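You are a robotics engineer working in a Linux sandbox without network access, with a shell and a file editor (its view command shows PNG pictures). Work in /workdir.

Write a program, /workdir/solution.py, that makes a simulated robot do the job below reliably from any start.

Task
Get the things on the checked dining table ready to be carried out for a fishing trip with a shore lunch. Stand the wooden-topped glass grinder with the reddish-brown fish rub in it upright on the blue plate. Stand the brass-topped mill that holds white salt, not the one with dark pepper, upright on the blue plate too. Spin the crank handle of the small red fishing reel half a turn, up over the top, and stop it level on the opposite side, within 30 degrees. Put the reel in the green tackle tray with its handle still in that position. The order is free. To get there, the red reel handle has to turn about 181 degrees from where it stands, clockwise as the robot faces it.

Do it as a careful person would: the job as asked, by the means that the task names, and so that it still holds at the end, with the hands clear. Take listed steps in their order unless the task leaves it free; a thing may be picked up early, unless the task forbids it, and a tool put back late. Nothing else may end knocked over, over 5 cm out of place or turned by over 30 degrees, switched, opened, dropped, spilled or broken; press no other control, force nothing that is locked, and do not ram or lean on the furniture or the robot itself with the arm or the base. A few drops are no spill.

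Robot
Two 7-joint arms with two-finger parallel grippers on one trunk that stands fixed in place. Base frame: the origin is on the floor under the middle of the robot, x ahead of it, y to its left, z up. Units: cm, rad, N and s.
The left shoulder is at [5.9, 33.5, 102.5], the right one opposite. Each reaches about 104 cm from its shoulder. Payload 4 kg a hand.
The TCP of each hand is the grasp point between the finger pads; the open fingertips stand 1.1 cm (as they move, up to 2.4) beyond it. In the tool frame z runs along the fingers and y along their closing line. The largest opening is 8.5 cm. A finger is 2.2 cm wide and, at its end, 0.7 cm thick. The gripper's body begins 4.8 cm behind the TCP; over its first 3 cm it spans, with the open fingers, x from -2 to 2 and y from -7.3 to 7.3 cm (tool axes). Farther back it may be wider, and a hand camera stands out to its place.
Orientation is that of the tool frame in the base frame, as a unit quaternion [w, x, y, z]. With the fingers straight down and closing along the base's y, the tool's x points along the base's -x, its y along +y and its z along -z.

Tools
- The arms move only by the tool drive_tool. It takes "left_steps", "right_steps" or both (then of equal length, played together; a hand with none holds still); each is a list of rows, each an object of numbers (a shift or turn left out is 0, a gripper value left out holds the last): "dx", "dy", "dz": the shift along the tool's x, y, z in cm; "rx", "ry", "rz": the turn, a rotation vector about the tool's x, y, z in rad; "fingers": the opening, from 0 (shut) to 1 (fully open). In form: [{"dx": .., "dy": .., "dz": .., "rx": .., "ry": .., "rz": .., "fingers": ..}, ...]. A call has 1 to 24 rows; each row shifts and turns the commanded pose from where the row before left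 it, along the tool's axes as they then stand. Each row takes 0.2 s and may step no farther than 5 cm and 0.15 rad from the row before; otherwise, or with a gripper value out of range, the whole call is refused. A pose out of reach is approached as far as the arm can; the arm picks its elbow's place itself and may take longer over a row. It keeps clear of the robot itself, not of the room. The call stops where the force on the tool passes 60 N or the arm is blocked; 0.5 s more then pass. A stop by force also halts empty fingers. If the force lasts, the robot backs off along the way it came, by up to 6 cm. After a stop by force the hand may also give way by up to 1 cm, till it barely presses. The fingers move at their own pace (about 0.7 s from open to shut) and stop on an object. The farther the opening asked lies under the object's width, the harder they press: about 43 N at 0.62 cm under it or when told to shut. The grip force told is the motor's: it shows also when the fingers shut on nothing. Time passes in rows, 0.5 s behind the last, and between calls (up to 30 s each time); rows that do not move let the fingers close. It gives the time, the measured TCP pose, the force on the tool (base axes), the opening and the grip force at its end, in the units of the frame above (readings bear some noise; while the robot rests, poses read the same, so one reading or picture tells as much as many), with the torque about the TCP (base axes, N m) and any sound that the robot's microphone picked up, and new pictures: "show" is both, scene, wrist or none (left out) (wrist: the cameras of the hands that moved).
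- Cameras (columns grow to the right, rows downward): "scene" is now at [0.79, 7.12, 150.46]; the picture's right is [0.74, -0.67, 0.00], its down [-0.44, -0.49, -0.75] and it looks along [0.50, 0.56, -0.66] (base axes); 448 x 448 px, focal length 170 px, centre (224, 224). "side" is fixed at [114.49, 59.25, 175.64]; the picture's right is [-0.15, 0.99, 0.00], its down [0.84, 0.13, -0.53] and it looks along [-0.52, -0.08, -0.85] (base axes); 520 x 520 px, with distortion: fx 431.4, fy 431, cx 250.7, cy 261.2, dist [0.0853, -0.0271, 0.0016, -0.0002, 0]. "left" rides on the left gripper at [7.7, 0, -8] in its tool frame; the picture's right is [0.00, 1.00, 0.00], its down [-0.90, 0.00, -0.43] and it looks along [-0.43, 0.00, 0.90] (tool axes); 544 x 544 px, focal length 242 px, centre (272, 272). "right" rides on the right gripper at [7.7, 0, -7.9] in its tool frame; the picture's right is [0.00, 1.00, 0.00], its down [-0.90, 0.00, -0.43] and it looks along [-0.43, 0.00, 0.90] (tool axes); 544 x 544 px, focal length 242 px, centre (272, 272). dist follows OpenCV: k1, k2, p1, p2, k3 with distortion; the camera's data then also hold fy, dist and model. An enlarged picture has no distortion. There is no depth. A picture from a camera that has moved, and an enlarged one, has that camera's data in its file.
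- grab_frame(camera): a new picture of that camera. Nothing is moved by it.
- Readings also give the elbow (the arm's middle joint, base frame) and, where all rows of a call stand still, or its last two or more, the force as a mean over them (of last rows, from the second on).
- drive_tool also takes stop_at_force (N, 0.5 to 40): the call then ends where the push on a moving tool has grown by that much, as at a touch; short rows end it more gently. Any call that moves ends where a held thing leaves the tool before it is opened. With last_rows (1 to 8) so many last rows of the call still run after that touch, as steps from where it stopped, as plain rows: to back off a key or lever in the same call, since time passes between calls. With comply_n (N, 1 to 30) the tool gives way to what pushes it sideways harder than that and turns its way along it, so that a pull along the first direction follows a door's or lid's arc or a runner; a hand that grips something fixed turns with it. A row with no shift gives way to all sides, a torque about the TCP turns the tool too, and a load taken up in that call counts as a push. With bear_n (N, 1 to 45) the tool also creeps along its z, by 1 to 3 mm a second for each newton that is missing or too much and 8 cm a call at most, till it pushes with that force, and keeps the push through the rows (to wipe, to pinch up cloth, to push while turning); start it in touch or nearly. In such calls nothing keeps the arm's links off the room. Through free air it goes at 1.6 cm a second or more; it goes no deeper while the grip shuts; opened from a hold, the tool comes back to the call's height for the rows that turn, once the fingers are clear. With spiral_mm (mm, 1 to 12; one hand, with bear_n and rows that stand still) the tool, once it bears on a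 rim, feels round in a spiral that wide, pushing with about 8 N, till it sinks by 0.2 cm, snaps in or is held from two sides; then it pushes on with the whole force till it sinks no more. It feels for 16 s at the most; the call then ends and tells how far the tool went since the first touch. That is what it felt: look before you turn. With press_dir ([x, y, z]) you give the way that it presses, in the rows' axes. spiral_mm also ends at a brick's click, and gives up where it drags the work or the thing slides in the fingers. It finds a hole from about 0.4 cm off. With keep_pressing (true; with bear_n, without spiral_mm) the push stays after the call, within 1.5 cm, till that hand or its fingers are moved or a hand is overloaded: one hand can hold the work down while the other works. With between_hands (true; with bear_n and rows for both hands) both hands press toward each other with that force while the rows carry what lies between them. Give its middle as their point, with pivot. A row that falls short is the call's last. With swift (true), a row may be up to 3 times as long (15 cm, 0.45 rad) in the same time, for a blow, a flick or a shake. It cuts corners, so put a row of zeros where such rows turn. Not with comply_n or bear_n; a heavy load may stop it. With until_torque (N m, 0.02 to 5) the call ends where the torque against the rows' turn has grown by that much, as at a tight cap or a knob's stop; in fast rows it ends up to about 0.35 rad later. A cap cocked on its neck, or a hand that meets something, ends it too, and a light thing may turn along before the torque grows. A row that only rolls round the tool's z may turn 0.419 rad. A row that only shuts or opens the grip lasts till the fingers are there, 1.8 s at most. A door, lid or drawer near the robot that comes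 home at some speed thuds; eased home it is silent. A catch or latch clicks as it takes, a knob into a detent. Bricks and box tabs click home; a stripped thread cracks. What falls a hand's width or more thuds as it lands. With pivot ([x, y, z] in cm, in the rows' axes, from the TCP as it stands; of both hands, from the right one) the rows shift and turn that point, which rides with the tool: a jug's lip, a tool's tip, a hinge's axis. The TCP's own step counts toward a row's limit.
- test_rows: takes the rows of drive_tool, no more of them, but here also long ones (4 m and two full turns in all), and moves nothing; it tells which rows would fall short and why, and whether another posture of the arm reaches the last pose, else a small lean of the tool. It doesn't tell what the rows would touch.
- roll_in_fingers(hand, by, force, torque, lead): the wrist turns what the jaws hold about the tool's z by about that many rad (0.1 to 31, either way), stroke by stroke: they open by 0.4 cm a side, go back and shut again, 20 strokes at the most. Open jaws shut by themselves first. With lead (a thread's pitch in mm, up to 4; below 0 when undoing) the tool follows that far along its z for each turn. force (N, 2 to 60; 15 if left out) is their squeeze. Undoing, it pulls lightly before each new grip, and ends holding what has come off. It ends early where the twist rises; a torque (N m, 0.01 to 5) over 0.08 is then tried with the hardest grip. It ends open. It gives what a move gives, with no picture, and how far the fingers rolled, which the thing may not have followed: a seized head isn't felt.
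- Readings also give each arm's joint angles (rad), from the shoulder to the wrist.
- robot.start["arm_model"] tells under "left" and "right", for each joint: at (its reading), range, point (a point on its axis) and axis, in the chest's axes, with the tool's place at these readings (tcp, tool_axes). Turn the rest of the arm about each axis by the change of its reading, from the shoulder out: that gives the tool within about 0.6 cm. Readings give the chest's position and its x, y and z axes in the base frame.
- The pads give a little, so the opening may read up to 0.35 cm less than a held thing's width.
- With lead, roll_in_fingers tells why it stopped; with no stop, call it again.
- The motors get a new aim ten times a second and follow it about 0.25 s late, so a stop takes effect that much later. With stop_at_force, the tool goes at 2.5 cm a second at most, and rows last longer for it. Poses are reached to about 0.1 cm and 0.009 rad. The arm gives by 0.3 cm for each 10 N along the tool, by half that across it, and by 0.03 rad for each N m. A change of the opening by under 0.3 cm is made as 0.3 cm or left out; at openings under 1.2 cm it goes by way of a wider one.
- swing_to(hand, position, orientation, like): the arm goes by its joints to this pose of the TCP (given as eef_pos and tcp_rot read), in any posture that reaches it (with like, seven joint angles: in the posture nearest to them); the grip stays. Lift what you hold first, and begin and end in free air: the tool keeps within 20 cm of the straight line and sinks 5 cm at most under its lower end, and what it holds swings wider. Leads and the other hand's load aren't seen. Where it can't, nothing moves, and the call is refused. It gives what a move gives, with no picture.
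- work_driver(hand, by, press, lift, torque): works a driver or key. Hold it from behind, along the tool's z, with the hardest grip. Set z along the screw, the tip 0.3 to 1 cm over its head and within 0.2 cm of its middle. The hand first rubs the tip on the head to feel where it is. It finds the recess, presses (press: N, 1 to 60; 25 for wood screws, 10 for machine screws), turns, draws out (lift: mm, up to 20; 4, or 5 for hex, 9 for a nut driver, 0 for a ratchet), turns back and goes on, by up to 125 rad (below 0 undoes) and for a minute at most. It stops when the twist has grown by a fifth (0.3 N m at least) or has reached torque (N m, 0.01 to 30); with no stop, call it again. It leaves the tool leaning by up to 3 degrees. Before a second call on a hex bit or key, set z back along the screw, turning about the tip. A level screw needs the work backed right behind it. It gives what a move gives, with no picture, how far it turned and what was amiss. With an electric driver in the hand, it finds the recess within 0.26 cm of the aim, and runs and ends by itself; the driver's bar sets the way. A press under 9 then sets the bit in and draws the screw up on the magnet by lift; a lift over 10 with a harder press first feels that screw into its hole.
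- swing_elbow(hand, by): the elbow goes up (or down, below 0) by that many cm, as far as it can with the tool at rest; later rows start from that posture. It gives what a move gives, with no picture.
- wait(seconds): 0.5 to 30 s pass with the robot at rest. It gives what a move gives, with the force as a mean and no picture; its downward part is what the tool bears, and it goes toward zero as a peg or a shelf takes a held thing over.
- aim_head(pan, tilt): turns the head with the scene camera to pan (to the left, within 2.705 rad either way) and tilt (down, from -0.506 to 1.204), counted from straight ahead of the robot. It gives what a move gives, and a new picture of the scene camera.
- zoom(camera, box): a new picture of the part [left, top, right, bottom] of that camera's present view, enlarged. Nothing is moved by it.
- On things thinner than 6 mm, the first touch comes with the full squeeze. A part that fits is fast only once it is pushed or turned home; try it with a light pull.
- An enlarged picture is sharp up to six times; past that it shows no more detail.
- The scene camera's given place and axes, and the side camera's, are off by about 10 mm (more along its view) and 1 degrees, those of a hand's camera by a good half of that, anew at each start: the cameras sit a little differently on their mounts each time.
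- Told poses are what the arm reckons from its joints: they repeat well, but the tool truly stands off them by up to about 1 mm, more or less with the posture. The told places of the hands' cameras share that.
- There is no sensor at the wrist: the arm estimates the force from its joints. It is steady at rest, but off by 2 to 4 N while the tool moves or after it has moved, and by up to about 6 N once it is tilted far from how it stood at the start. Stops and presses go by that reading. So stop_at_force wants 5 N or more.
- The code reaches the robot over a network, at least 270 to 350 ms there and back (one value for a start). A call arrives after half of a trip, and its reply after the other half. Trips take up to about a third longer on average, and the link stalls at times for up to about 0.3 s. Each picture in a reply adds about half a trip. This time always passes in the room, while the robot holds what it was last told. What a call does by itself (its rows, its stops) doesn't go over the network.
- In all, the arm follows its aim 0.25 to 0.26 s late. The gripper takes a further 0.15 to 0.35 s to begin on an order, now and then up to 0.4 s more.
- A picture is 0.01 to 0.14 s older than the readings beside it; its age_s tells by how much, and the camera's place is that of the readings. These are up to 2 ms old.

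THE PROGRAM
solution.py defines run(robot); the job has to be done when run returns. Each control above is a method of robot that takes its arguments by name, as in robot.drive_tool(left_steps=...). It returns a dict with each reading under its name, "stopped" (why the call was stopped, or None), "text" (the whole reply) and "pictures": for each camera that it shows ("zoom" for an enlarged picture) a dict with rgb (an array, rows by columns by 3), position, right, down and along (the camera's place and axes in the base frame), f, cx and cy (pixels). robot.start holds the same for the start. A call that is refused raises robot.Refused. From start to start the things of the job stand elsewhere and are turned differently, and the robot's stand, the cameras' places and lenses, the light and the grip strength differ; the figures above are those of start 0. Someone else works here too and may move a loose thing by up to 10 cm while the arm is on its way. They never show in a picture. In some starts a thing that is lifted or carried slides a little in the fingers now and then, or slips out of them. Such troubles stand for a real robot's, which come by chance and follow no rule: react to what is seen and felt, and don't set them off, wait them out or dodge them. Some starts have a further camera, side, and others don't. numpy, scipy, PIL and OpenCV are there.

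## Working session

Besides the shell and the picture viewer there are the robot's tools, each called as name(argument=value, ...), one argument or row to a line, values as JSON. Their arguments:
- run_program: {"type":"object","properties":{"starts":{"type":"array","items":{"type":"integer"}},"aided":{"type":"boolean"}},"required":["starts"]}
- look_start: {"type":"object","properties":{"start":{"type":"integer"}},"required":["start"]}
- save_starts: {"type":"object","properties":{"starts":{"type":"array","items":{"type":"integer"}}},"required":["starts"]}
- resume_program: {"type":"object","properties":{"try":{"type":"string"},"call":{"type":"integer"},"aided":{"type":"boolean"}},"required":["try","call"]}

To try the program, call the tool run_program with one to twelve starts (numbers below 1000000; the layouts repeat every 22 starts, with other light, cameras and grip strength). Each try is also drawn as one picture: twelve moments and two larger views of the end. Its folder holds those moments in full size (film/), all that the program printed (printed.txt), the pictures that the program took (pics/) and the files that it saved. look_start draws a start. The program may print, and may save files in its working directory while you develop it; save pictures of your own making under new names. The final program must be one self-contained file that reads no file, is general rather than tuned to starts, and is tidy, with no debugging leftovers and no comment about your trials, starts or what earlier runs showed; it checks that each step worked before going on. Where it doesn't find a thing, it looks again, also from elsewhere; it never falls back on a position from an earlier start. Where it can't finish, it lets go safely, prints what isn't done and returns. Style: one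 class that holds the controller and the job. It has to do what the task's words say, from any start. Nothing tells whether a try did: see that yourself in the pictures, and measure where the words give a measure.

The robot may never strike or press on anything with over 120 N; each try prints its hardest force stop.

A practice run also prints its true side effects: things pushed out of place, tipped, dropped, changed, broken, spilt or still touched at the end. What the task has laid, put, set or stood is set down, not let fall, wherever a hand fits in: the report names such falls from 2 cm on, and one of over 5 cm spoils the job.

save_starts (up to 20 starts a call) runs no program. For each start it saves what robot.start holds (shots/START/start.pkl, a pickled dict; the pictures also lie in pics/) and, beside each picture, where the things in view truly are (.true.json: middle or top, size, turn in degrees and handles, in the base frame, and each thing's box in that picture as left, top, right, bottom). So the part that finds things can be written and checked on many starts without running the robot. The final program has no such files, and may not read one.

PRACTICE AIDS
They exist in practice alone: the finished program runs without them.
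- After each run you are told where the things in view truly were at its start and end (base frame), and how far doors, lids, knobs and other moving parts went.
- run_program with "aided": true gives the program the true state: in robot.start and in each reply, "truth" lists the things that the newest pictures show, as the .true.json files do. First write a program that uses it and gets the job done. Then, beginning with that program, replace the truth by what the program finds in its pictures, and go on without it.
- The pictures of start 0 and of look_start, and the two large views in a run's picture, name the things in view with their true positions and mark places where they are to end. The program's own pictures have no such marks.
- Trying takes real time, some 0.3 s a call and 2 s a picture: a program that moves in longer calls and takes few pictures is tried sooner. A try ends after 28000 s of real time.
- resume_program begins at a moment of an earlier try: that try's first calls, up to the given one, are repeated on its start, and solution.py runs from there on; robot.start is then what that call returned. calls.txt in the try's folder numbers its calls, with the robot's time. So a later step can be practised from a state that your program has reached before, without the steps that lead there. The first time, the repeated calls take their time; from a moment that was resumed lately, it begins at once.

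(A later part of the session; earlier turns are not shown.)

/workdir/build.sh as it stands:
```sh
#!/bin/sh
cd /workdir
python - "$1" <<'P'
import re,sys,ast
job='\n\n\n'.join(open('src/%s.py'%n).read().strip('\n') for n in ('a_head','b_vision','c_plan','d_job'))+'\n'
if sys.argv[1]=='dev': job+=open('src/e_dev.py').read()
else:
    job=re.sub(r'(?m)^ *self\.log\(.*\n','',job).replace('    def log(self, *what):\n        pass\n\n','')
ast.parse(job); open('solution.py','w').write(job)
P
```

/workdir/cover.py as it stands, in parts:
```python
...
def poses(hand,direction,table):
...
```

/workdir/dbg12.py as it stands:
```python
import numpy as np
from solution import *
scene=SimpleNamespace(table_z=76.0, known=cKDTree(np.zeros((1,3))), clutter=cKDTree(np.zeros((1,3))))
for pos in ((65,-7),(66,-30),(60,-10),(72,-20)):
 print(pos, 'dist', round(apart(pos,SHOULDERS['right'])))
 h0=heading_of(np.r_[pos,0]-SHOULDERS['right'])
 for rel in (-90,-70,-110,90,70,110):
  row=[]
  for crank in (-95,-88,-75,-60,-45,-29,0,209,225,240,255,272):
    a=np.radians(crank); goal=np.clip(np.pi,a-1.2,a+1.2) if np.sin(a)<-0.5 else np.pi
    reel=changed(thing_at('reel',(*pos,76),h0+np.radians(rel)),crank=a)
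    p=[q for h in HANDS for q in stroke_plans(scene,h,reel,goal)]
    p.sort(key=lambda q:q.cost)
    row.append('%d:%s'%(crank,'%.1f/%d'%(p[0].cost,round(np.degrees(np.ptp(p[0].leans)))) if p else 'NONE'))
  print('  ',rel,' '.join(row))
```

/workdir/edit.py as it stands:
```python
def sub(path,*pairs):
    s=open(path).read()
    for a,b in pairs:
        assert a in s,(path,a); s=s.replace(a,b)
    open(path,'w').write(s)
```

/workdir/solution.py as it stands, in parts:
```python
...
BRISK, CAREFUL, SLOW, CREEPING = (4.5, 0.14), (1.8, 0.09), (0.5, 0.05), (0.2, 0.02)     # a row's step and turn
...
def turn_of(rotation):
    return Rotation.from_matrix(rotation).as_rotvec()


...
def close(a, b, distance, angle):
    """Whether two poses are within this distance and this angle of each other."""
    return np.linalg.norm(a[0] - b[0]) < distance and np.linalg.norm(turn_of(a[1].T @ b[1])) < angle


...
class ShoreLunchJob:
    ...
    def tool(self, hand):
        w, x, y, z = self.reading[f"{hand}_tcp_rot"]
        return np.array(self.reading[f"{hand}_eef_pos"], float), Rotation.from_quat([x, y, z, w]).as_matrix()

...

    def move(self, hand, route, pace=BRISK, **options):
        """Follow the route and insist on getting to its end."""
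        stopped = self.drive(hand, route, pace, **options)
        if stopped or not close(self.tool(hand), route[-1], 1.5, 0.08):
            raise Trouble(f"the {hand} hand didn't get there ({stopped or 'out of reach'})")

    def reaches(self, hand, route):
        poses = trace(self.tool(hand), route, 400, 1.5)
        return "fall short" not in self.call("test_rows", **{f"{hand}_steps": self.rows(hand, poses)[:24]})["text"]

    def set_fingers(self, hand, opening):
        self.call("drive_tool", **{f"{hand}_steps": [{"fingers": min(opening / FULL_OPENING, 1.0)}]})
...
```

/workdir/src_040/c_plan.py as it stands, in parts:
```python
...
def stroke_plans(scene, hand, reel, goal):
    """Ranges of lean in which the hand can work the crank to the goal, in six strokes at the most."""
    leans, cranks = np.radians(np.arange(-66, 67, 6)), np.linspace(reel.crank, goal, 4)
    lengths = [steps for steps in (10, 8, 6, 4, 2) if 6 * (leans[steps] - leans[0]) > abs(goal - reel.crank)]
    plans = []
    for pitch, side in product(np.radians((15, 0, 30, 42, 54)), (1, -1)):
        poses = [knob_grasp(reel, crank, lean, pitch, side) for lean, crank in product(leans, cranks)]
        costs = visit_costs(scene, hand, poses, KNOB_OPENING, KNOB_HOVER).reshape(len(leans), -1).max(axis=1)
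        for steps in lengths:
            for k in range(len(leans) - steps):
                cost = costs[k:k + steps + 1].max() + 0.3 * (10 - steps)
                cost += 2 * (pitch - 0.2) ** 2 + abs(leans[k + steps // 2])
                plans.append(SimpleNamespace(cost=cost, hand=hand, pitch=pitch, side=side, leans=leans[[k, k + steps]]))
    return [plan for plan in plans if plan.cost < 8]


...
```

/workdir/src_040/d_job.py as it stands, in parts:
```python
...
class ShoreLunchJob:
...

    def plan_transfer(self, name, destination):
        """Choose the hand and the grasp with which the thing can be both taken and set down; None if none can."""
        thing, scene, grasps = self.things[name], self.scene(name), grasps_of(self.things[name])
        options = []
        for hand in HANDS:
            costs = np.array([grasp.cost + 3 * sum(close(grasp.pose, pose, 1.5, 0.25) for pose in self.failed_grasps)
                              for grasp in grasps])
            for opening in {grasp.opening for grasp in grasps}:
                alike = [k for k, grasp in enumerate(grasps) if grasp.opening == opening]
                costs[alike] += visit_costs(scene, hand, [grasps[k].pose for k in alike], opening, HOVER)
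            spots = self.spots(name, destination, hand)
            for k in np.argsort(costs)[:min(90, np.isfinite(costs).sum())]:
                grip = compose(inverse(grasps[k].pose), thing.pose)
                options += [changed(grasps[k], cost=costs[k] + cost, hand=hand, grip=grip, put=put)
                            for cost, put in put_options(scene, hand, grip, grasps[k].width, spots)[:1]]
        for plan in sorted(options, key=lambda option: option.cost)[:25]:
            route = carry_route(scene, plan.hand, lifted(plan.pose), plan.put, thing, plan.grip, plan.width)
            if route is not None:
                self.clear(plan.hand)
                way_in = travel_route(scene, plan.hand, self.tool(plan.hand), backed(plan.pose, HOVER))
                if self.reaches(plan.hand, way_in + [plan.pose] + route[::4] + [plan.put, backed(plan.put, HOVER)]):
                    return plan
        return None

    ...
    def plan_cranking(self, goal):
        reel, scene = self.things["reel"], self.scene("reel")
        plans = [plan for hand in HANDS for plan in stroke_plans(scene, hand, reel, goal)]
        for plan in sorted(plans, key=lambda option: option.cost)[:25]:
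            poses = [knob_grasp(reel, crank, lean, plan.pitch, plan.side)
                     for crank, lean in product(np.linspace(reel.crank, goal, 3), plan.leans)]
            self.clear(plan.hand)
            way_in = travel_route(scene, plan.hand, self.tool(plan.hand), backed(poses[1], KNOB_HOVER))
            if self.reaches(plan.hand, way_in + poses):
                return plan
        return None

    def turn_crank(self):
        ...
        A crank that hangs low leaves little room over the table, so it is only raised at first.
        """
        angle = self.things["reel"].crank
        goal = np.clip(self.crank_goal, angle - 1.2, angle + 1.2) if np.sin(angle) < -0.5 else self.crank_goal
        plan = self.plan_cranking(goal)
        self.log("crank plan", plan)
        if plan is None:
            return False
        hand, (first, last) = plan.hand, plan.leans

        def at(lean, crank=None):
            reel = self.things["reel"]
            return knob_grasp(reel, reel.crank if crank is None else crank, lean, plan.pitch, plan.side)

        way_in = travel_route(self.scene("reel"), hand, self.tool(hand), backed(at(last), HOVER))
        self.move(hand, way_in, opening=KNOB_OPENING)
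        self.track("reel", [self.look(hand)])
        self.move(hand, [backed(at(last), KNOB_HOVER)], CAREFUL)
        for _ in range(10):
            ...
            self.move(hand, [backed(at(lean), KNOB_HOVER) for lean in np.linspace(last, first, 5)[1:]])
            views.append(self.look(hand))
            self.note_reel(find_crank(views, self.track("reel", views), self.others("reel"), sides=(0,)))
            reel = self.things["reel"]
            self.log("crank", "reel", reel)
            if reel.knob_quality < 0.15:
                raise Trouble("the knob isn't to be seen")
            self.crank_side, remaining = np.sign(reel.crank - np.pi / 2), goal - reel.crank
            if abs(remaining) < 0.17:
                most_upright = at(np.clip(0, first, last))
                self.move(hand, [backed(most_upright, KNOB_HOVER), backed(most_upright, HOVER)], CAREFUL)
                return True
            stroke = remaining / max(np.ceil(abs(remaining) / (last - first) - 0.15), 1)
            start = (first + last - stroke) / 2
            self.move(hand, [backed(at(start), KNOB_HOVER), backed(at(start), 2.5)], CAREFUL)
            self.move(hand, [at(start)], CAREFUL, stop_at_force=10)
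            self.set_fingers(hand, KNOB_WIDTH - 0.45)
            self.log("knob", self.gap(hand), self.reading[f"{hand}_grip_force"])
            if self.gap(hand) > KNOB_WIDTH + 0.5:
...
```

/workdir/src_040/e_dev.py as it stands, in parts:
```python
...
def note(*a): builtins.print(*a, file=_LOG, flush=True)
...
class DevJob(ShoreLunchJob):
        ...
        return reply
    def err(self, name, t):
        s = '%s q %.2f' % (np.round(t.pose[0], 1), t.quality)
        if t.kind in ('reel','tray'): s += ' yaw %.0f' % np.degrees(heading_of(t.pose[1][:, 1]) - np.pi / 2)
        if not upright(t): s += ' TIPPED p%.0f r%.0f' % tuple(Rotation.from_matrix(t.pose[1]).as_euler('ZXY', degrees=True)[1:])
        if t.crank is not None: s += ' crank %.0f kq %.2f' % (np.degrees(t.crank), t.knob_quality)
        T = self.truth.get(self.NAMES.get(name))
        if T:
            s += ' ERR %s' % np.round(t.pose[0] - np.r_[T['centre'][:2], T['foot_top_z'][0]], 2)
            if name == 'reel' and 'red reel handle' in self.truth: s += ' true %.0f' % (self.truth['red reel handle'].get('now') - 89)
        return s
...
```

```bash
cd /workdir; for s in 132 141; do echo == $s; awk '{printf "%s:%s ", $1, substr($4,1,2)} END {print ""}' runs/040_start$s/calls.txt | cut -c1-1150; done
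```

```text
== 132
1:dr 2:sw 3:dr 4:sw 5:dr 6:gr 7:dr 8:gr 9:dr 10:gr 11:dr 12:gr 13:dr 14:gr 15:dr 16:gr 17:dr 18:gr 19:dr 20:gr 21:dr 22:gr 23:dr 24:gr 25:dr 26:gr 27:dr 28:gr 29:dr 30:gr 31:dr 32:gr 33:te 34:dr 35:gr 36:dr 37:gr 38:dr 39:gr 40:dr 41:gr 42:dr 43:gr 44:te 45:dr 46:gr 47:dr 48:gr 49:dr 50:gr 51:dr 52:gr 53:dr 54:gr 55:dr 56:gr 57:dr 58:gr 59:dr 60:gr 61:dr 62:gr 63:dr 64:gr 65:dr 66:dr 67:dr 68:dr 69:gr 70:te 71:dr 72:gr 73:dr 74:gr 75:dr 76:gr 77:dr 78:gr 79:dr 80:gr 81:te 82:dr 83:gr 84:dr 85:gr 86:dr 87:gr 88:dr 89:gr 90:dr 91:gr 92:dr 93:gr 94:dr 95:gr 96:dr 97:gr 98:dr 99:gr 100:dr 101:gr 102:dr 103:gr 104:dr 105:gr 106:dr 107:dr 108:dr 109:dr 110:gr 111:te 112:te 113:te 114:te 115:dr 116:dr 117:dr 118:sw 119:dr 120:gr 121:dr 122:gr 123:dr 124:gr 125:dr 126:gr 127:dr 128:gr 129:dr 130:gr 131:dr 132:gr 133:dr 134:gr 135:dr 136:gr 137:dr 138:gr 139:dr 140:gr 141:dr 142:gr 143:dr 144:gr 145:dr 146:gr 147:te 148:dr 149:gr 150:dr 151:gr 152:dr 153:gr 154:dr 155:dr 156:dr 157:dr 158:dr 159:dr 160:gr 161:dr 162:gr 163:dr 164:dr 165:dr 166:dr 167:dr 168:dr 169:gr 170:dr 171:gr 172:dr 173:dr 174:dr 175:dr 176:dr 177:dr 178:gr 179:dr 180:g
== 141
1:dr 2:sw 3:dr 4:sw 5:dr 6:gr 7:dr 8:gr 9:dr 10:gr 11:dr 12:gr 13:dr 14:gr 15:dr 16:gr 17:dr 18:gr 19:dr 20:gr 21:dr 22:gr 23:dr 24:gr 25:dr 26:gr 27:dr 28:gr 29:dr 30:gr 31:dr 32:gr 33:te 34:dr 35:gr 36:dr 37:gr 38:dr 39:gr 40:dr 41:gr 42:dr 43:gr 44:te 45:dr 46:gr 47:dr 48:gr 49:dr 50:gr 51:dr 52:gr 53:dr 54:gr 55:dr 56:gr 57:dr 58:gr 59:dr 60:gr 61:dr 62:gr 63:te 64:dr 65:gr 66:dr 67:dr 68:dr 69:dr 70:gr 71:te 72:dr 73:gr 74:dr 75:gr 76:dr 77:gr 78:dr 79:gr 80:dr 81:gr 82:te 83:dr 84:gr 85:dr 86:gr 87:dr 88:gr 89:dr 90:gr 91:dr 92:gr 93:dr 94:gr 95:dr 96:gr 97:dr 98:gr 99:dr 100:gr 101:dr 102:gr 103:dr 104:gr 105:dr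 106:gr 107:dr 108:gr 109:dr 110:dr 111:dr 112:dr 113:gr 114:te 115:dr 116:gr 117:dr 118:gr 119:dr 120:gr 121:dr 122:gr 123:dr 124:gr 125:te 126:dr 127:gr 128:dr 129:gr 130:dr 131:gr 132:dr 133:gr 134:dr 135:dr 136:dr 137:dr 138:gr 139:te 140:te 141:dr 142:gr 143:dr 144:gr 145:dr 146:gr 147:dr 148:dr 149:dr 150:dr 151:sw 152:dr 153:gr 154:dr 155:gr 156:dr 157:gr 158:dr 159:gr 160:dr 161:gr 162:dr 163:gr 164:dr 165:gr 166:dr 167:gr 168:dr 169:gr 170:dr 171:gr 172:dr 173:gr 174:dr 175:gr 176:dr 177:gr 178:dr 179:gr 180:t
```

View /workdir/runs/040_start132/film.png

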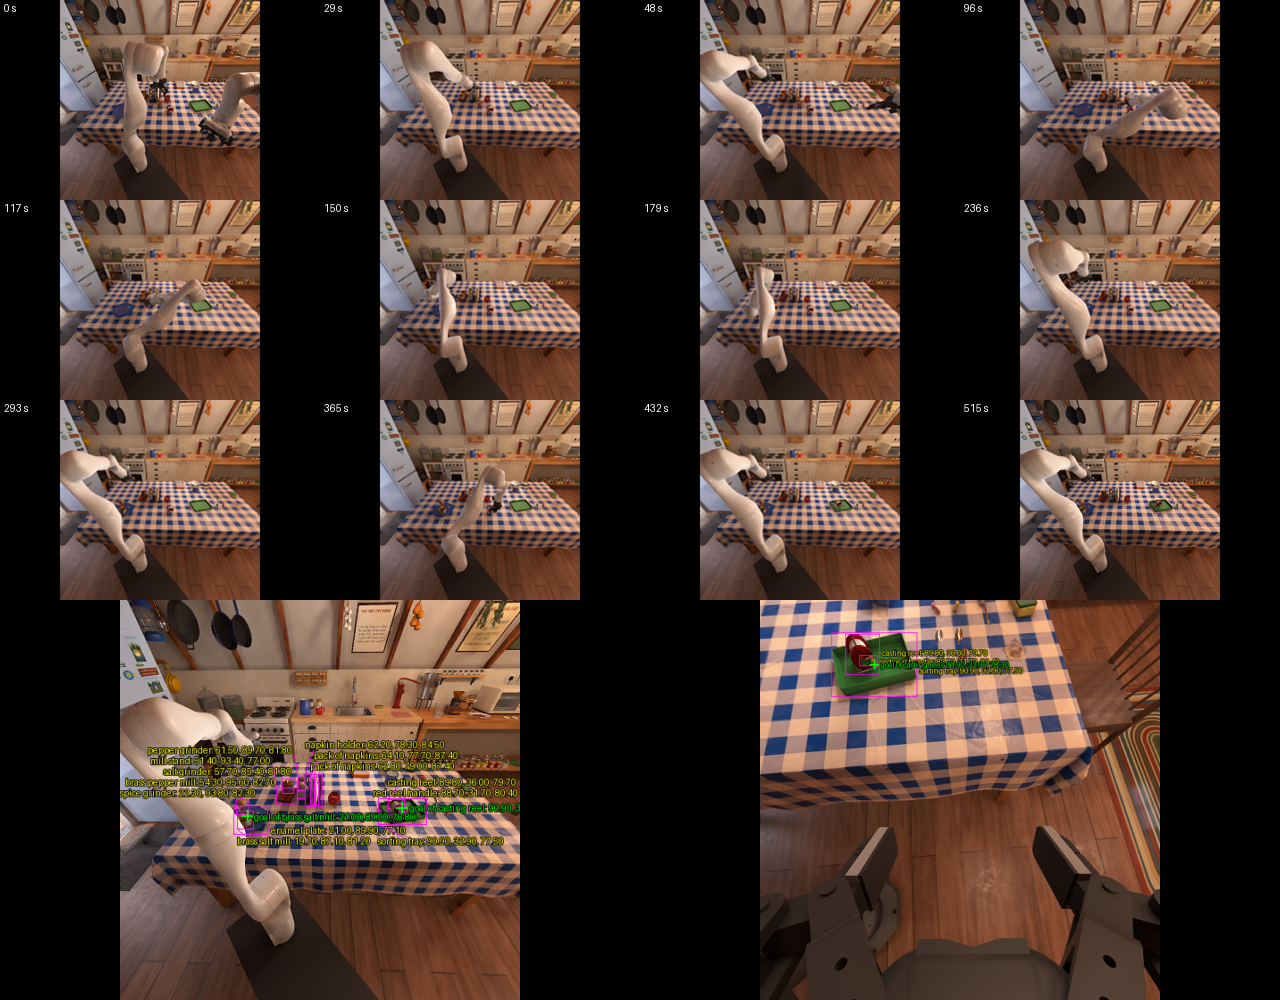

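```bash
cd /workdir; cp solution.py solution_040.py; ./build.sh dev
```

```text
(no output)
```

run_program(
  starts=[141],
  aided=true,
)

```text
start 141: the program ran to its end; ended at 686 s after 361 calls; force stops 0; side effects: none; picture: runs/041_start141/film.png
truly, at the start (base frame, cm): spice grinder middle [71.9, 14.3, 81.8], turned 2.0 degrees; enamel plate middle [69.5, 49.9, 77.1], turned -164.0 degrees; brass salt mill middle [91.8, 31.3, 82.7], turned -8.0 degrees; red reel handle middle [89.3, -14.3, 80.0], turned to 88.9 degrees (shut 0.0, open 360.0); casting reel middle [85.4, -16.6, 79.3], turned 132.0 degrees; sorting tray middle [84.5, -35.6, 77.5], turned -20.0 degrees
truly, at the end (base frame, cm): spice grinder middle [73.4, 50.9, 82.3], turned 39.0 degrees; enamel plate middle [69.5, 49.9, 77.1], turned -164.0 degrees; brass salt mill middle [66.5, 50.0, 81.2], turned -32.0 degrees; red reel handle middle [81.3, -32.1, 80.4], turned to 271.5 degrees (shut 0.0, open 360.0); casting reel middle [81.2, -36.6, 79.7], turned 168.0 degrees; sorting tray middle [84.5, -35.6, 77.5], turned -20.0 degrees; crankbait lure middle [88.0, -56.0, 77.1], turned -18.0 degrees; crankbait lure middle [87.9, -62.8, 77.1], turned -22.0 degrees
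truly, parts that move: red reel handle turns from 0 (shut) to 360 (open) degrees: 88.9 at the start, 76.2 to 311 on the way, 271.5 at the end
Looking anew, since the reel isn't where it was expected.
Looking anew, since the right hand didn't get there (stopped in row 4 (right hand): the held thing left the tool; the commanded po
All is done.
lowest elbow (95.39, 132, 'left', [11.4, -8.09, 95.39])
```

```bash
cd /workdir; cut -c1-190 runs/041_start141/log.txt | grep -v "track\| knob \|stroke\|   tray\|   plate\|   mill\|   grinder\|crank \["
```

```text
#32 57s survey clutter 4071
      reel [ 85.4 -16.7  76. ] q 0.68 yaw -230 crank -9 kq 0.44 ERR [-0.02 -0.09 -0.04] true -0
#33 57s plan grinder plate left cost 0.3 w 4.8 [71.8 14.3 82.1] tilt 57 head -40 -> [73.2 50.7 82.6] tilt 57 head 32
#62 125s down grinder None 0.0
#66 129s plan mill plate left cost 2.6 w 6.9 [91.8 31.  81.9] tilt 57 head 10 -> [66.2 49.9 80.5] tilt 57 head -14
#105 185s down mill None -0.08
#108 188s crank plan None
#109 188s plan reel None left cost 4.5 w 5.5 [ 83.5 -14.5  81.4] tilt 60 head -50 -> [63.6 14.5 81.4] tilt 60 head 60
#132 229s down reel None 0.03
#136 233s crank plan left cost 0.1 pitch 15 side 1 [-30.  30.]
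Looking anew, since the reel isn't where it was expected.
#174 297s survey clutter 4209
      reel [66.3 -3.1 76. ] q 0.76 yaw -153 crank -6 kq 0.51 ERR [ 0.04 -0.02 -0.04] true -13
#175 297s crank plan left cost 0.4 pitch 30 side 1 [-30.  30.]
#222 412s plan reel tray right cost 2.2 w 5.5 [64.9 -3.9 82.8] tilt 20 head 24 -> [ 80.4 -36.2  83.2] tilt 20 head -24
  #234 stopped: stopped in row 4 (right hand): the held thing left the tool; the commanded pose is now the measured one
Looking anew, since the right hand didn't get there (stopped in row 4 (right hand): the held thing left the tool; the commanded pose is now the measured one).
#270 486s survey clutter 4593
      reel [65.5 -4.1 76. ] q 0.71 yaw -150 crank 221 kq 0.44 ERR [ 0.04 -0.03 -0.04] true 222
#273 514s crank plan left cost 1.0 pitch 15 side 1 [-24.  36.]
#293 554s plan reel tray right cost 2.2 w 5.5 [64.7 -4.8 82.8] tilt 20 head 30 -> [ 80.3 -36.4  83.2] tilt 20 head -12
#322 599s down reel None 0.0
#359 658s survey clutter 5092
      reel [ 81.3 -36.6  76.4] q 0.44 yaw -191 crank 179 kq 0.63 ERR [ 0.06  0.01 -0.04] true 182
All is done.
lowest elbow (95.39, 132, 'left', [11.4, -8.09, 95.39])
```

```bash
cd /workdir; cut -c1-170 runs/041_start141/log.txt | awk '/#109 /,/#175 /' | grep -v "   tray\|   plate\|   mill\|   grinder"
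```

```text
#109 188s plan reel None left cost 4.5 w 5.5 [ 83.5 -14.5  81.4] tilt 60 head -50 -> [63.6 14.5 81.4] tilt 60 head 60
#111 195s track reel [ 85.4 -16.7  76. ] q 0.75 yaw -229 crank -9 kq 0.43 ERR [ 0.02 -0.12 -0.04] true -0 moved 0.05
#113 199s track reel [ 85.4 -16.7  76. ] q 0.79 yaw -230 crank -9 kq 0.46 ERR [-0.02 -0.12 -0.04] true -0 moved 0.04
#115 203s track reel [ 85.4 -16.8  76. ] q 0.82 yaw -230 crank -9 kq 0.47 ERR [-0.02 -0.16 -0.04] true -0 moved 0.04
#132 229s down reel None 0.03
#135 233s track reel [65.  5. 76.] q 0.79 yaw -141 crank -9 kq 0.40 ERR [ 0.   -0.14 -0.04] true -1 moved 0.04
#136 233s crank plan left cost 0.1 pitch 15 side 1 [-30.  30.]
#138 239s track reel [65.  5. 76.] q 0.77 yaw -140 crank -9 kq 0.43 ERR [ 0.   -0.14 -0.04] true -1 moved 0.00
#142 244s track reel [65.7  5.  76. ] q 0.05 yaw -138 crank -9 kq -0.00 ERR [-0.55  8.1  -0.04] true -13 moved 0.75
Looking anew, since the reel isn't where it was expected.
#174 297s survey clutter 4209
      reel [66.3 -3.1 76. ] q 0.76 yaw -153 crank -6 kq 0.51 ERR [ 0.04 -0.02 -0.04] true -13
#175 297s crank plan left cost 0.4 pitch 30 side 1 [-30.  30.]
```

```bash
cd /workdir; python - <<'E'
from edit import sub
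sub('src/c_plan.py',
('''                cost = costs[k:k + steps + 1].max() + 0.3 * (10 - steps)
                cost += 2 * (pitch - 0.2) ** 2 + abs(leans[k + steps // 2])
                plans.append(SimpleNamespace(cost=cost, hand=hand, pitch=pitch, side=side, leans=leans[[k, k + steps]]))
''','''                middle = k + steps // 2
                cost = costs[k:k + steps + 1].max() + 0.3 * (10 - steps) + 2 * (pitch - 0.2) ** 2 + abs(leans[middle])
                plans.append(SimpleNamespace(cost=cost, hand=hand, pitch=pitch, side=side, leans=leans[[k, k + steps]],
                                             pose=poses[middle * len(cranks)]))
'''))
sub('src/d_job.py',
('''    def plan_transfer(self, name, destination):''','''    def grasp_cost(self, grasp):
        """The grasp's own cost, raised for each grasp like it that has failed."""
        return grasp.cost + 3 * sum(close(grasp.pose, pose, 1.5, 0.25) for pose in self.failed_grasps)

    def plan_transfer(self, name, destination):'''),
('''            costs = np.array([grasp.cost + 3 * sum(close(grasp.pose, pose, 1.5, 0.25) for pose in self.failed_grasps)
                              for grasp in grasps])
''','''            costs = np.array([self.grasp_cost(grasp) for grasp in grasps])
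'''),
('''        for plan in sorted(plans, key=lambda option: option.cost)[:25]:
            poses''','''        for plan in sorted(plans, key=self.grasp_cost)[:25]:
            poses'''),
('''        hand, (first, last) = plan.hand, plan.leans
''','''        hand, (first, last) = plan.hand, plan.leans
        self.failed_grasps.append(plan.pose)
'''),
('''            if abs(remaining) < 0.17:
''','''            if abs(remaining) < 0.17:
                self.failed_grasps.pop()
'''))
E
./build.sh dev; python dbg12.py | head -3 | cut -c1-150; ./build.sh; awk 'length>120' solution.py | wc -l; grep -c "self.log\|truth\|pickle" solution.py; python -c "import solution"; diff solution_040.py solution.py
```

```text
(65, -7) dist 65
   -90 -95:2.1/36 -88:2.1/36 -75:1.9/48 -60:1.2/60 -45:0.5/60 -29:0.2/60 0:0.0/60 209:0.2/60 225:0.5/60 240:1.2/60 255:1.9/48 272:
   -70 -95:2.2/36 -88:2.2/36 -75:2.0/36 -60:1.5/48 -45:0.8/60 -29:0.2/60 0:0.1/60 209:0.3/60 225:0.8/60 240:1.7/48 255:2.1/36 272:
0
0
964,966c964,967
<                 cost = costs[k:k + steps + 1].max() + 0.3 * (10 - steps)
<                 cost += 2 * (pitch - 0.2) ** 2 + abs(leans[k + steps // 2])
<                 plans.append(SimpleNamespace(cost=cost, hand=hand, pitch=pitch, side=side, leans=leans[[k, k + steps]]))
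---
>                 middle = k + steps // 2
>                 cost = costs[k:k + steps + 1].max() + 0.3 * (10 - steps) + 2 * (pitch - 0.2) ** 2 + abs(leans[middle])
>                 plans.append(SimpleNamespace(cost=cost, hand=hand, pitch=pitch, side=side, leans=leans[[k, k + steps]],
>                                              pose=poses[middle * len(cranks)]))
1258a1260,1263
>     def grasp_cost(self, grasp):
>         """The grasp's own cost, raised for each grasp like it that has failed."""
>         return grasp.cost + 3 * sum(close(grasp.pose, pose, 1.5, 0.25) for pose in self.failed_grasps)
> 
1264,1265c1269
<             costs = np.array([grasp.cost + 3 * sum(close(grasp.pose, pose, 1.5, 0.25) for pose in self.failed_grasps)
<                               for grasp in grasps])
---
>             costs = np.array([self.grasp_cost(grasp) for grasp in grasps])
1415c1419
<         for plan in sorted(plans, key=lambda option: option.cost)[:25]:
---
>         for plan in sorted(plans, key=self.grasp_cost)[:25]:
1434a1439
>         self.failed_grasps.append(plan.pose)
1453a1459
>                 self.failed_grasps.pop()
```

run_program(
  starts=[135,136,137,138,139,140,142,143,154,163,185,176],
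)

```text
start 135: the program ran to its end; ended at 502 s after 265 calls; force stops 0; side effects: none; picture: runs/042_start135/film.png
truly, at the start (base frame, cm): spice grinder middle [100.4, 24.3, 81.8], turned 98.0 degrees; enamel plate middle [66.0, 12.4, 77.1], turned -77.0 degrees; brass salt mill middle [98.8, 13.5, 82.7], turned -8.0 degrees; red reel handle middle [64.4, -20.6, 80.0], turned to 88.9 degrees (shut 0.0, open 360.0); casting reel middle [66.8, -16.8, 79.3], turned -21.0 degrees; sorting tray middle [96.1, -42.2, 77.5], turned 121.0 degrees
truly, at the end (base frame, cm): spice grinder middle [69.7, 11.0, 82.3], turned 74.0 degrees; enamel plate middle [66.0, 12.4, 77.1], turned -77.0 degrees; brass salt mill middle [63.4, 14.1, 81.2], turned -32.0 degrees; red reel handle middle [97.8, -46.4, 80.4], turned to 268.4 degrees (shut 0.0, open 360.0); casting reel middle [96.1, -42.2, 79.7], turned 11.0 degrees; sorting tray middle [96.1, -42.2, 77.5], turned 121.0 degrees; crankbait lure middle [88.0, -61.0, 77.1], turned -18.0 degrees; crankbait lure middle [87.9, -67.8, 77.1], turned -22.0 degrees
truly, parts that move: red reel handle turns from 0 (shut) to 360 (open) degrees: 88.9 at the start, 87.3 to 268.4 on the way, 268.4 at the end
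Looking anew, since the reel isn't where it was expected.
All is done.

start 136: the program ran to its end; ended at 344 s after 211 calls; force stops 0; side effects: none; picture: runs/042_start136/film.png
truly, at the start (base frame, cm): spice grinder middle [25.8, 106.4, 81.8], turned -66.0 degrees; enamel plate middle [31.8, 83.3, 77.1], turned 130.0 degrees; brass salt mill middle [45.7, 101.2, 82.7], turned 37.0 degrees; red reel handle middle [55.5, 63.3, 80.0], turned to 88.9 degrees (shut 0.0, open 360.0); casting reel middle [52.2, 60.2, 79.3], turned 143.0 degrees; sorting tray middle [82.2, 63.0, 77.5], turned -77.0 degrees
truly, at the end (base frame, cm): spice grinder middle [33.6, 86.9, 82.3], turned -42.0 degrees; enamel plate middle [31.8, 83.3, 77.1], turned 130.0 degrees; brass salt mill middle [29.9, 81.0, 81.2], turned 61.0 degrees; red reel handle middle [84.3, 64.9, 80.3], turned to 273.9 degrees (shut 0.0, open 360.0); casting reel middle [80.3, 62.7, 79.7], turned 108.0 degrees; sorting tray middle [82.2, 63.0, 77.5], turned -77.0 degrees; brass pepper mill middle [51.4, 105.5, 82.7], turned 37.0 degrees; salt grinder middle [54.8, 95.4, 81.8], turned 65.0 degrees; mill stand middle [48.5, 103.4, 77.0], turned 37.0 degrees; pack of napkins middle [60.0, 88.9, 87.4], turned 42.0 degrees; pack of napkins middle [61.3, 87.6, 87.4], turned 42.0 degrees
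truly, parts that move: red reel handle turns from 0 (shut) to 360 (open) degrees: 88.9 at the start, 88.9 to 273.9 on the way, 273.9 at the end; fly box lid turns from 0 (shut) to 110 (open) degrees: -0 at the start, -0 to -0 on the way, -0 at the end
All is done.

start 137: the program ran to its end; ended at 425 s after 240 calls; force stops 0; side effects: none; picture: runs/042_start137/film.png
truly, at the start (base frame, cm): spice grinder middle [84.9, 8.2, 81.8], turned -38.0 degrees; enamel plate middle [66.5, 41.4, 77.1], turned -66.0 degrees; brass salt mill middle [98.8, 26.4, 82.7], turned -8.0 degrees; red reel handle middle [81.8, -15.6, 80.0], turned to 88.9 degrees (shut 0.0, open 360.0); casting reel middle [83.0, -11.3, 79.3], turned -5.0 degrees; sorting tray middle [73.2, -28.4, 77.5], turned -6.0 degrees
truly, at the end (base frame, cm): spice grinder middle [70.4, 41.9, 82.3], turned -63.0 degrees; enamel plate middle [66.5, 41.4, 77.1], turned -66.0 degrees; brass salt mill middle [63.3, 41.9, 81.2], turned -11.0 degrees; red reel handle middle [74.3, -30.8, 80.3], turned to 275.7 degrees (shut 0.0, open 360.0); casting reel middle [73.5, -26.3, 79.7], turned -1.0 degrees; sorting tray middle [73.2, -28.4, 77.5], turned -6.0 degrees; crankbait lure middle [88.0, -56.0, 77.1], turned -18.0 degrees; crankbait lure middle [87.9, -62.8, 77.1], turned -22.0 degrees
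truly, parts that move: red reel handle turns from 0 (shut) to 360 (open) degrees: 88.9 at the start, 88.9 to 275.7 on the way, 275.7 at the end
All is done.

start 138: the program ran to its end; ended at 401 s after 233 calls; force stops 0; side effects: none; picture: runs/042_start138/film.png
truly, at the start (base frame, cm): spice grinder middle [79.5, 11.0, 81.8], turned -128.0 degrees; enamel plate middle [73.1, 40.6, 77.1], turned 140.0 degrees; brass salt mill middle [98.8, 26.8, 82.7], turned -8.0 degrees; red reel handle middle [70.1, -1.8, 80.0], turned to 88.9 degrees (shut 0.0, open 360.0); casting reel middle [67.8, 2.1, 79.3], turned 42.0 degrees; sorting tray middle [89.5, -37.0, 77.5], turned -107.0 degrees
truly, at the end (base frame, cm): spice grinder middle [77.0, 41.2, 82.3], turned -115.0 degrees; enamel plate middle [73.1, 40.6, 77.1], turned 140.0 degrees; brass salt mill middle [69.9, 41.2, 81.2], turned 4.0 degrees; red reel handle middle [89.7, -41.5, 80.3], turned to 274.2 degrees (shut 0.0, open 360.0); casting reel middle [89.9, -37.0, 79.7], turned -13.0 degrees; sorting tray middle [89.5, -37.0, 77.5], turned -106.0 degrees; crankbait lure middle [88.0, -56.0, 77.1], turned -18.0 degrees; crankbait lure middle [87.9, -62.8, 77.1], turned -22.0 degrees
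truly, parts that move: red reel handle turns from 0 (shut) to 360 (open) degrees: 88.9 at the start, 88.8 to 274.2 on the way, 274.2 at the end
All is done.

start 139: the program ran to its end; ended at 669 s after 326 calls; force stops 0; side effects: none; picture: runs/042_start139/film.png
truly, at the start (base frame, cm): spice grinder middle [78.5, 4.2, 81.8], turned 165.0 degrees; enamel plate middle [66.0, 26.2, 77.1], turned 20.0 degrees; brass salt mill middle [98.8, 9.3, 82.7], turned -8.0 degrees; red reel handle middle [64.4, -32.0, 80.0], turned to 88.9 degrees (shut 0.0, open 360.0); casting reel middle [68.5, -33.8, 79.3], turned -103.0 degrees; sorting tray middle [67.3, -59.1, 77.5], turned 94.0 degrees
truly, at the end (base frame, cm): spice grinder middle [69.0, 28.9, 82.3], turned 165.0 degrees; enamel plate middle [66.0, 26.2, 77.1], turned 20.0 degrees; brass salt mill middle [63.8, 24.2, 81.2], turned 50.0 degrees; red reel handle middle [64.9, -60.3, 80.3], turned to 273.4 degrees (shut 0.0, open 360.0); casting reel middle [69.2, -59.0, 79.7], turned -84.0 degrees; sorting tray middle [67.3, -59.1, 77.5], turned 94.0 degrees; crankbait lure middle [88.0, -66.0, 77.1], turned -18.0 degrees; crankbait lure middle [87.9, -72.8, 77.1], turned -22.0 degrees
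truly, parts that move: red reel handle turns from 0 (shut) to 360 (open) degrees: 88.9 at the start, 74 to 306.1 on the way, 273.4 at the end
Looking anew, since the reel isn't where it was expected.
Looking anew, since the right hand didn't get there (stopped in row 7 (right hand): the held thing left the tool; the commanded pose is now the measured one).
All is done.

start 140: the program ran to its end; ended at 535 s after 274 calls; force stops 0; side effects: none; picture: runs/042_start140/film.png
truly, at the start (base frame, cm): spice grinder middle [73.5, 15.1, 81.8], turned -55.0 degrees; enamel plate middle [75.8, 39.1, 77.1], turned -69.0 degrees; brass salt mill middle [98.8, 18.4, 82.7], turned -8.0 degrees; red reel handle middle [59.0, -7.1, 80.0], turned to 88.9 degrees (shut 0.0, open 360.0); casting reel middle [63.1, -9.0, 79.3], turned -105.0 degrees; sorting tray middle [73.5, -33.0, 77.5], turned -47.0 degrees
truly, at the end (base frame, cm): spice grinder middle [79.7, 39.6, 82.3], turned -30.0 degrees; enamel plate middle [75.8, 39.1, 77.1], turned -69.0 degrees; brass salt mill middle [72.6, 39.8, 81.2], turned -16.0 degrees; red reel handle middle [69.3, -31.4, 80.2], turned to 285.0 degrees (shut 0.0, open 360.0); casting reel middle [73.5, -32.9, 79.7], turned -121.0 degrees; sorting tray middle [73.5, -33.0, 77.5], turned -47.0 degrees; crankbait lure middle [88.0, -61.0, 77.1], turned -18.0 degrees; crankbait lure middle [87.9, -67.8, 77.1], turned -22.0 degrees
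truly, parts that move: red reel handle turns from 0 (shut) to 360 (open) degrees: 88.9 at the start, 84.1 to 285 on the way, 285 at the end
Looking anew, since the reel isn't where it was expected.
All is done.

start 142: the program ran to its end; ended at 668 s after 335 calls; force stops 0; side effects: none; picture: runs/042_start142/film.png
truly, at the start (base frame, cm): spice grinder middle [81.5, 2.3, 81.8], turned 168.0 degrees; enamel plate middle [68.8, 33.9, 77.1], turned -41.0 degrees; brass salt mill middle [98.8, 27.2, 82.7], turned -8.0 degrees; red reel handle middle [61.9, -28.0, 80.0], turned to 90.0 degrees (shut 0.0, open 360.0); casting reel middle [57.4, -27.1, 79.4], turned 90.0 degrees; sorting tray middle [93.8, -30.1, 77.5], turned 76.0 degrees
truly, at the end (base frame, cm): spice grinder middle [72.8, 34.0, 82.3], turned 149.0 degrees; enamel plate middle [68.8, 33.9, 77.1], turned -41.0 degrees; brass salt mill middle [65.9, 34.8, 81.2], turned -49.0 degrees; red reel handle middle [91.3, -27.5, 80.2], turned to 285.0 degrees (shut 0.0, open 360.0); casting reel middle [91.2, -32.0, 79.7], turned 168.0 degrees; sorting tray middle [93.8, -30.1, 77.5], turned 76.0 degrees; crankbait lure middle [88.0, -51.0, 77.1], turned -18.0 degrees; crankbait lure middle [87.9, -57.8, 77.1], turned -22.0 degrees
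truly, parts that move: red reel handle turns from 0 (shut) to 360 (open) degrees: 90 at the start, 90 to 311.3 on the way, 285 at the end
Looking anew, since the right hand didn't get there (stopped in row 9 (right hand): the held thing left the tool; the commanded pose is now the measured one).
Looking anew, since the reel isn't where it was expected.
All is done.

start 143: the program ran to its end; ended at 520 s after 268 calls; force stops 0; side effects: none; picture: runs/042_start143/film.png
truly, at the start (base frame, cm): spice grinder middle [86.7, 12.2, 81.8], turned 76.0 degrees; enamel plate middle [77.2, 47.2, 77.1], turned -63.0 degrees; brass salt mill middle [98.8, 35.8, 82.7], turned -8.0 degrees; red reel handle middle [81.0, -15.6, 80.0], turned to 88.9 degrees (shut 0.0, open 360.0); casting reel middle [85.4, -14.5, 79.3], turned -65.0 degrees; sorting tray middle [94.8, -44.0, 77.5], turned 22.0 degrees
truly, at the end (base frame, cm): spice grinder middle [80.9, 48.0, 82.3], turned 77.0 degrees; enamel plate middle [77.2, 47.2, 77.1], turned -63.0 degrees; brass salt mill middle [74.0, 46.7, 81.2], turned -9.0 degrees; red reel handle middle [90.8, -45.8, 80.3], turned to 272.2 degrees (shut 0.0, open 360.0); casting reel middle [94.8, -43.7, 79.7], turned -73.0 degrees; sorting tray middle [94.8, -44.0, 77.5], turned 22.0 degrees; crankbait lure middle [88.0, -61.0, 77.1], turned -18.0 degrees; crankbait lure middle [87.9, -67.8, 77.1], turned -22.0 degrees
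truly, parts that move: red reel handle turns from 0 (shut) to 360 (open) degrees: 88.9 at the start, 88.9 to 272.2 on the way, 272.2 at the end; fly box lid turns from 0 (shut) to 110 (open) degrees: -0 at the start, -0 to -0 on the way, -0 at the end
Looking anew, since the reel isn't where it was expected.
All is done.

start 154: the program ran to its end; ended at 599 s after 302 calls; force stops 0; side effects: none; picture: runs/042_start154/film.png
truly, at the start (base frame, cm): spice grinder middle [55.0, 65.7, 81.8], turned 151.0 degrees; enamel plate middle [21.0, 89.9, 77.1], turned -137.0 degrees; brass salt mill middle [48.6, 91.2, 82.7], turned 37.0 degrees; red reel handle middle [56.3, 49.1, 80.0], turned to 88.9 degrees (shut 0.0, open 360.0); casting reel middle [59.0, 52.7, 79.3], turned -26.0 degrees; sorting tray middle [90.9, 32.9, 77.5], turned -32.0 degrees; pack of napkins middle [64.1, 77.7, 87.4], turned 42.0 degrees; pack of napkins middle [62.8, 79.0, 87.4], turned 42.0 degrees; candle glass middle [68.2, 66.1, 79.6], turned 45.0 degrees
truly, at the end (base frame, cm): spice grinder middle [22.1, 93.9, 82.3], turned 175.0 degrees; enamel plate middle [21.0, 89.9, 77.1], turned -137.0 degrees; brass salt mill middle [19.6, 87.3, 81.2], turned 13.0 degrees; red reel handle middle [89.7, 31.5, 80.3], turned to 275.3 degrees (shut 0.0, open 360.0); casting reel middle [89.8, 36.0, 79.7], turned -12.0 degrees; sorting tray middle [90.9, 32.9, 77.5], turned -32.0 degrees; brass pepper mill middle [54.3, 95.6, 82.7], turned 37.0 degrees; salt grinder middle [57.7, 85.4, 81.8], turned 65.0 degrees; pack of napkins middle [62.8, 79.0, 87.4], turned 42.0 degrees; mill stand middle [51.4, 93.4, 77.0], turned 37.0 degrees; pack of napkins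 middle [64.1, 77.7, 87.4], turned 42.0 degrees; pepper grinder middle [61.5, 89.7, 81.8], turned 65.0 degrees; napkin holder middle [62.2, 78.3, 84.5], turned 42.0 degrees
truly, parts that move: red reel handle turns from 0 (shut) to 360 (open) degrees: 88.9 at the start, 80.6 to 275.3 on the way, 275.3 at the end
Looking anew, since the left hand didn't get there (out of reach).
Looking anew, since the reel isn't where it was expected.
All is done.

start 163: the program ran to its end; ended at 416 s after 243 calls; force stops 0; side effects: none; picture: runs/042_start163/film.png
truly, at the start (base frame, cm): spice grinder middle [71.9, 14.3, 81.8], turned 2.0 degrees; enamel plate middle [69.5, 49.9, 77.1], turned -164.0 degrees; brass salt mill middle [91.8, 31.3, 82.7], turned -8.0 degrees; red reel handle middle [89.3, -14.3, 80.0], turned to 88.9 degrees (shut 0.0, open 360.0); casting reel middle [85.4, -16.6, 79.3], turned 132.0 degrees; sorting tray middle [84.5, -35.6, 77.5], turned -20.0 degrees
truly, at the end (base frame, cm): spice grinder middle [73.3, 50.9, 82.3], turned 38.0 degrees; enamel plate middle [69.5, 49.9, 77.1], turned -164.0 degrees; brass salt mill middle [66.4, 49.9, 81.2], turned -21.0 degrees; red reel handle middle [81.6, -32.1, 80.4], turned to 268.0 degrees (shut 0.0, open 360.0); casting reel middle [81.5, -36.6, 79.7], turned 168.0 degrees; sorting tray middle [84.5, -35.6, 77.5], turned -20.0 degrees; crankbait lure middle [88.0, -56.0, 77.1], turned -18.0 degrees; crankbait lure middle [87.9, -62.8, 77.1], turned -22.0 degrees
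truly, parts that move: red reel handle turns from 0 (shut) to 360 (open) degrees: 88.9 at the start, 86.2 to 268 on the way, 268 at the end
All is done.

start 185: the program ran to its end; ended at 548 s after 285 calls; force stops 0; side effects: none; picture: runs/042_start185/film.png
truly, at the start (base frame, cm): spice grinder middle [71.9, 14.3, 81.8], turned 2.0 degrees; enamel plate middle [69.5, 49.9, 77.1], turned -164.0 degrees; brass salt mill middle [91.8, 31.3, 82.7], turned -8.0 degrees; red reel handle middle [89.3, -14.3, 80.0], turned to 88.9 degrees (shut 0.0, open 360.0); casting reel middle [85.4, -16.6, 79.3], turned 132.0 degrees; sorting tray middle [84.5, -35.6, 77.5], turned -20.0 degrees
truly, at the end (base frame, cm): spice grinder middle [73.3, 51.0, 82.3], turned 38.0 degrees; enamel plate middle [69.5, 49.9, 77.1], turned -164.0 degrees; brass salt mill middle [66.9, 48.4, 81.2], turned 15.0 degrees; red reel handle middle [81.7, -32.1, 80.3], turned to 273.7 degrees (shut 0.0, open 360.0); casting reel middle [81.6, -36.6, 79.7], turned 167.0 degrees; sorting tray middle [84.5, -35.6, 77.5], turned -20.0 degrees; crankbait lure middle [88.0, -56.0, 77.1], turned -18.0 degrees; crankbait lure middle [87.9, -62.8, 77.1], turned -22.0 degrees
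truly, parts that move: red reel handle turns from 0 (shut) to 360 (open) degrees: 88.9 at the start, 87.7 to 273.7 on the way, 273.7 at the end
Looking anew, since the left hand didn't get there (out of reach).
All is done.

start 176: the program ran to its end; ended at 471 s after 249 calls; force stops 0; side effects: none; picture: runs/042_start176/film.png
truly, at the start (base frame, cm): spice grinder middle [55.0, 65.7, 81.8], turned 151.0 degrees; enamel plate middle [21.0, 89.9, 77.1], turned -137.0 degrees; brass salt mill middle [48.6, 91.2, 82.7], turned 37.0 degrees; red reel handle middle [56.3, 49.1, 80.0], turned to 88.9 degrees (shut 0.0, open 360.0); casting reel middle [59.0, 52.7, 79.3], turned -26.0 degrees; sorting tray middle [90.9, 32.9, 77.5], turned -32.0 degrees; pack of napkins middle [64.1, 77.7, 87.4], turned 42.0 degrees; pack of napkins middle [62.8, 79.0, 87.4], turned 42.0 degrees; candle glass middle [68.2, 66.1, 79.6], turned 45.0 degrees; napkin holder middle [62.2, 78.3, 84.5], turned 42.0 degrees; salt grinder middle [57.7, 85.4, 81.8], turned 65.0 degrees
truly, at the end (base frame, cm): spice grinder middle [22.2, 93.9, 82.3], turned 176.0 degrees; enamel plate middle [21.0, 89.9, 77.1], turned -137.0 degrees; brass salt mill middle [19.6, 87.5, 81.2], turned 13.0 degrees; red reel handle middle [88.9, 31.6, 80.4], turned to 268.4 degrees (shut 0.0, open 360.0); casting reel middle [89.9, 36.0, 79.7], turned -24.0 degrees; sorting tray middle [90.9, 32.9, 77.5], turned -32.0 degrees; brass pepper mill middle [54.3, 95.6, 82.7], turned 37.0 degrees; salt grinder middle [57.7, 85.4, 81.8], turned 65.0 degrees; pack of napkins middle [62.8, 79.0, 87.4], turned 42.0 degrees; mill stand middle [51.4, 93.4, 77.0], turned 37.0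 degrees; pack of napkins middle [64.1, 77.7, 87.4], turned 42.0 degrees; pepper grinder middle [61.5, 89.7, 81.8], turned 65.0 degrees; napkin holder middle [62.2, 78.3, 84.5], turned 42.0 degrees
truly, parts that move: red reel handle turns from 0 (shut) to 360 (open) degrees: 88.9 at the start, 88.9 to 268.4 on the way, 268.4 at the end
Looking anew, since the left hand didn't get there (out of reach).
All is done.
```

```bash
cd /workdir; cp solution.py solution_042.py; rm -rf src_042; cp -r src src_042; python - <<'E'
from edit import sub
sub('src/e_dev.py',('''    def err(self, name, t):''','''    def move(self, hand, route, pace=BRISK, **options):
        before = self.reading[hand + '_joint angles'], self.reading[hand + '_elbow'], np.round(self.tool(hand)[0], 1)
        try: super().move(hand, route, pace, **options)
        except Trouble:
            note('  SHORT from', before, 'to', self.reading[hand + '_joint angles'], self.reading[hand + '_elbow'], np.round(self.tool(hand)[0], 1))
            note('  SHORT route', [np.round(p[0], 1).tolist() for p in route], 'turn err %.2f' % np.linalg.norm(turn_of(self.tool(hand)[1].T @ route[-1][1])))
            note('  SHORT text', self.reading['text'][:400].replace('\\n', ' | '))
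            note('  SHORT ranges', [j['range'] for j in self.robot.start['arm_model'][hand]['joints']] if 'joints' in self.robot.start['arm_model'][hand] else str(self.robot.start['arm_model'][hand])[:600])
            raise
    def err(self, name, t):'''))
E
./build.sh dev; python -c "import solution"
```

```text
(no output)
```

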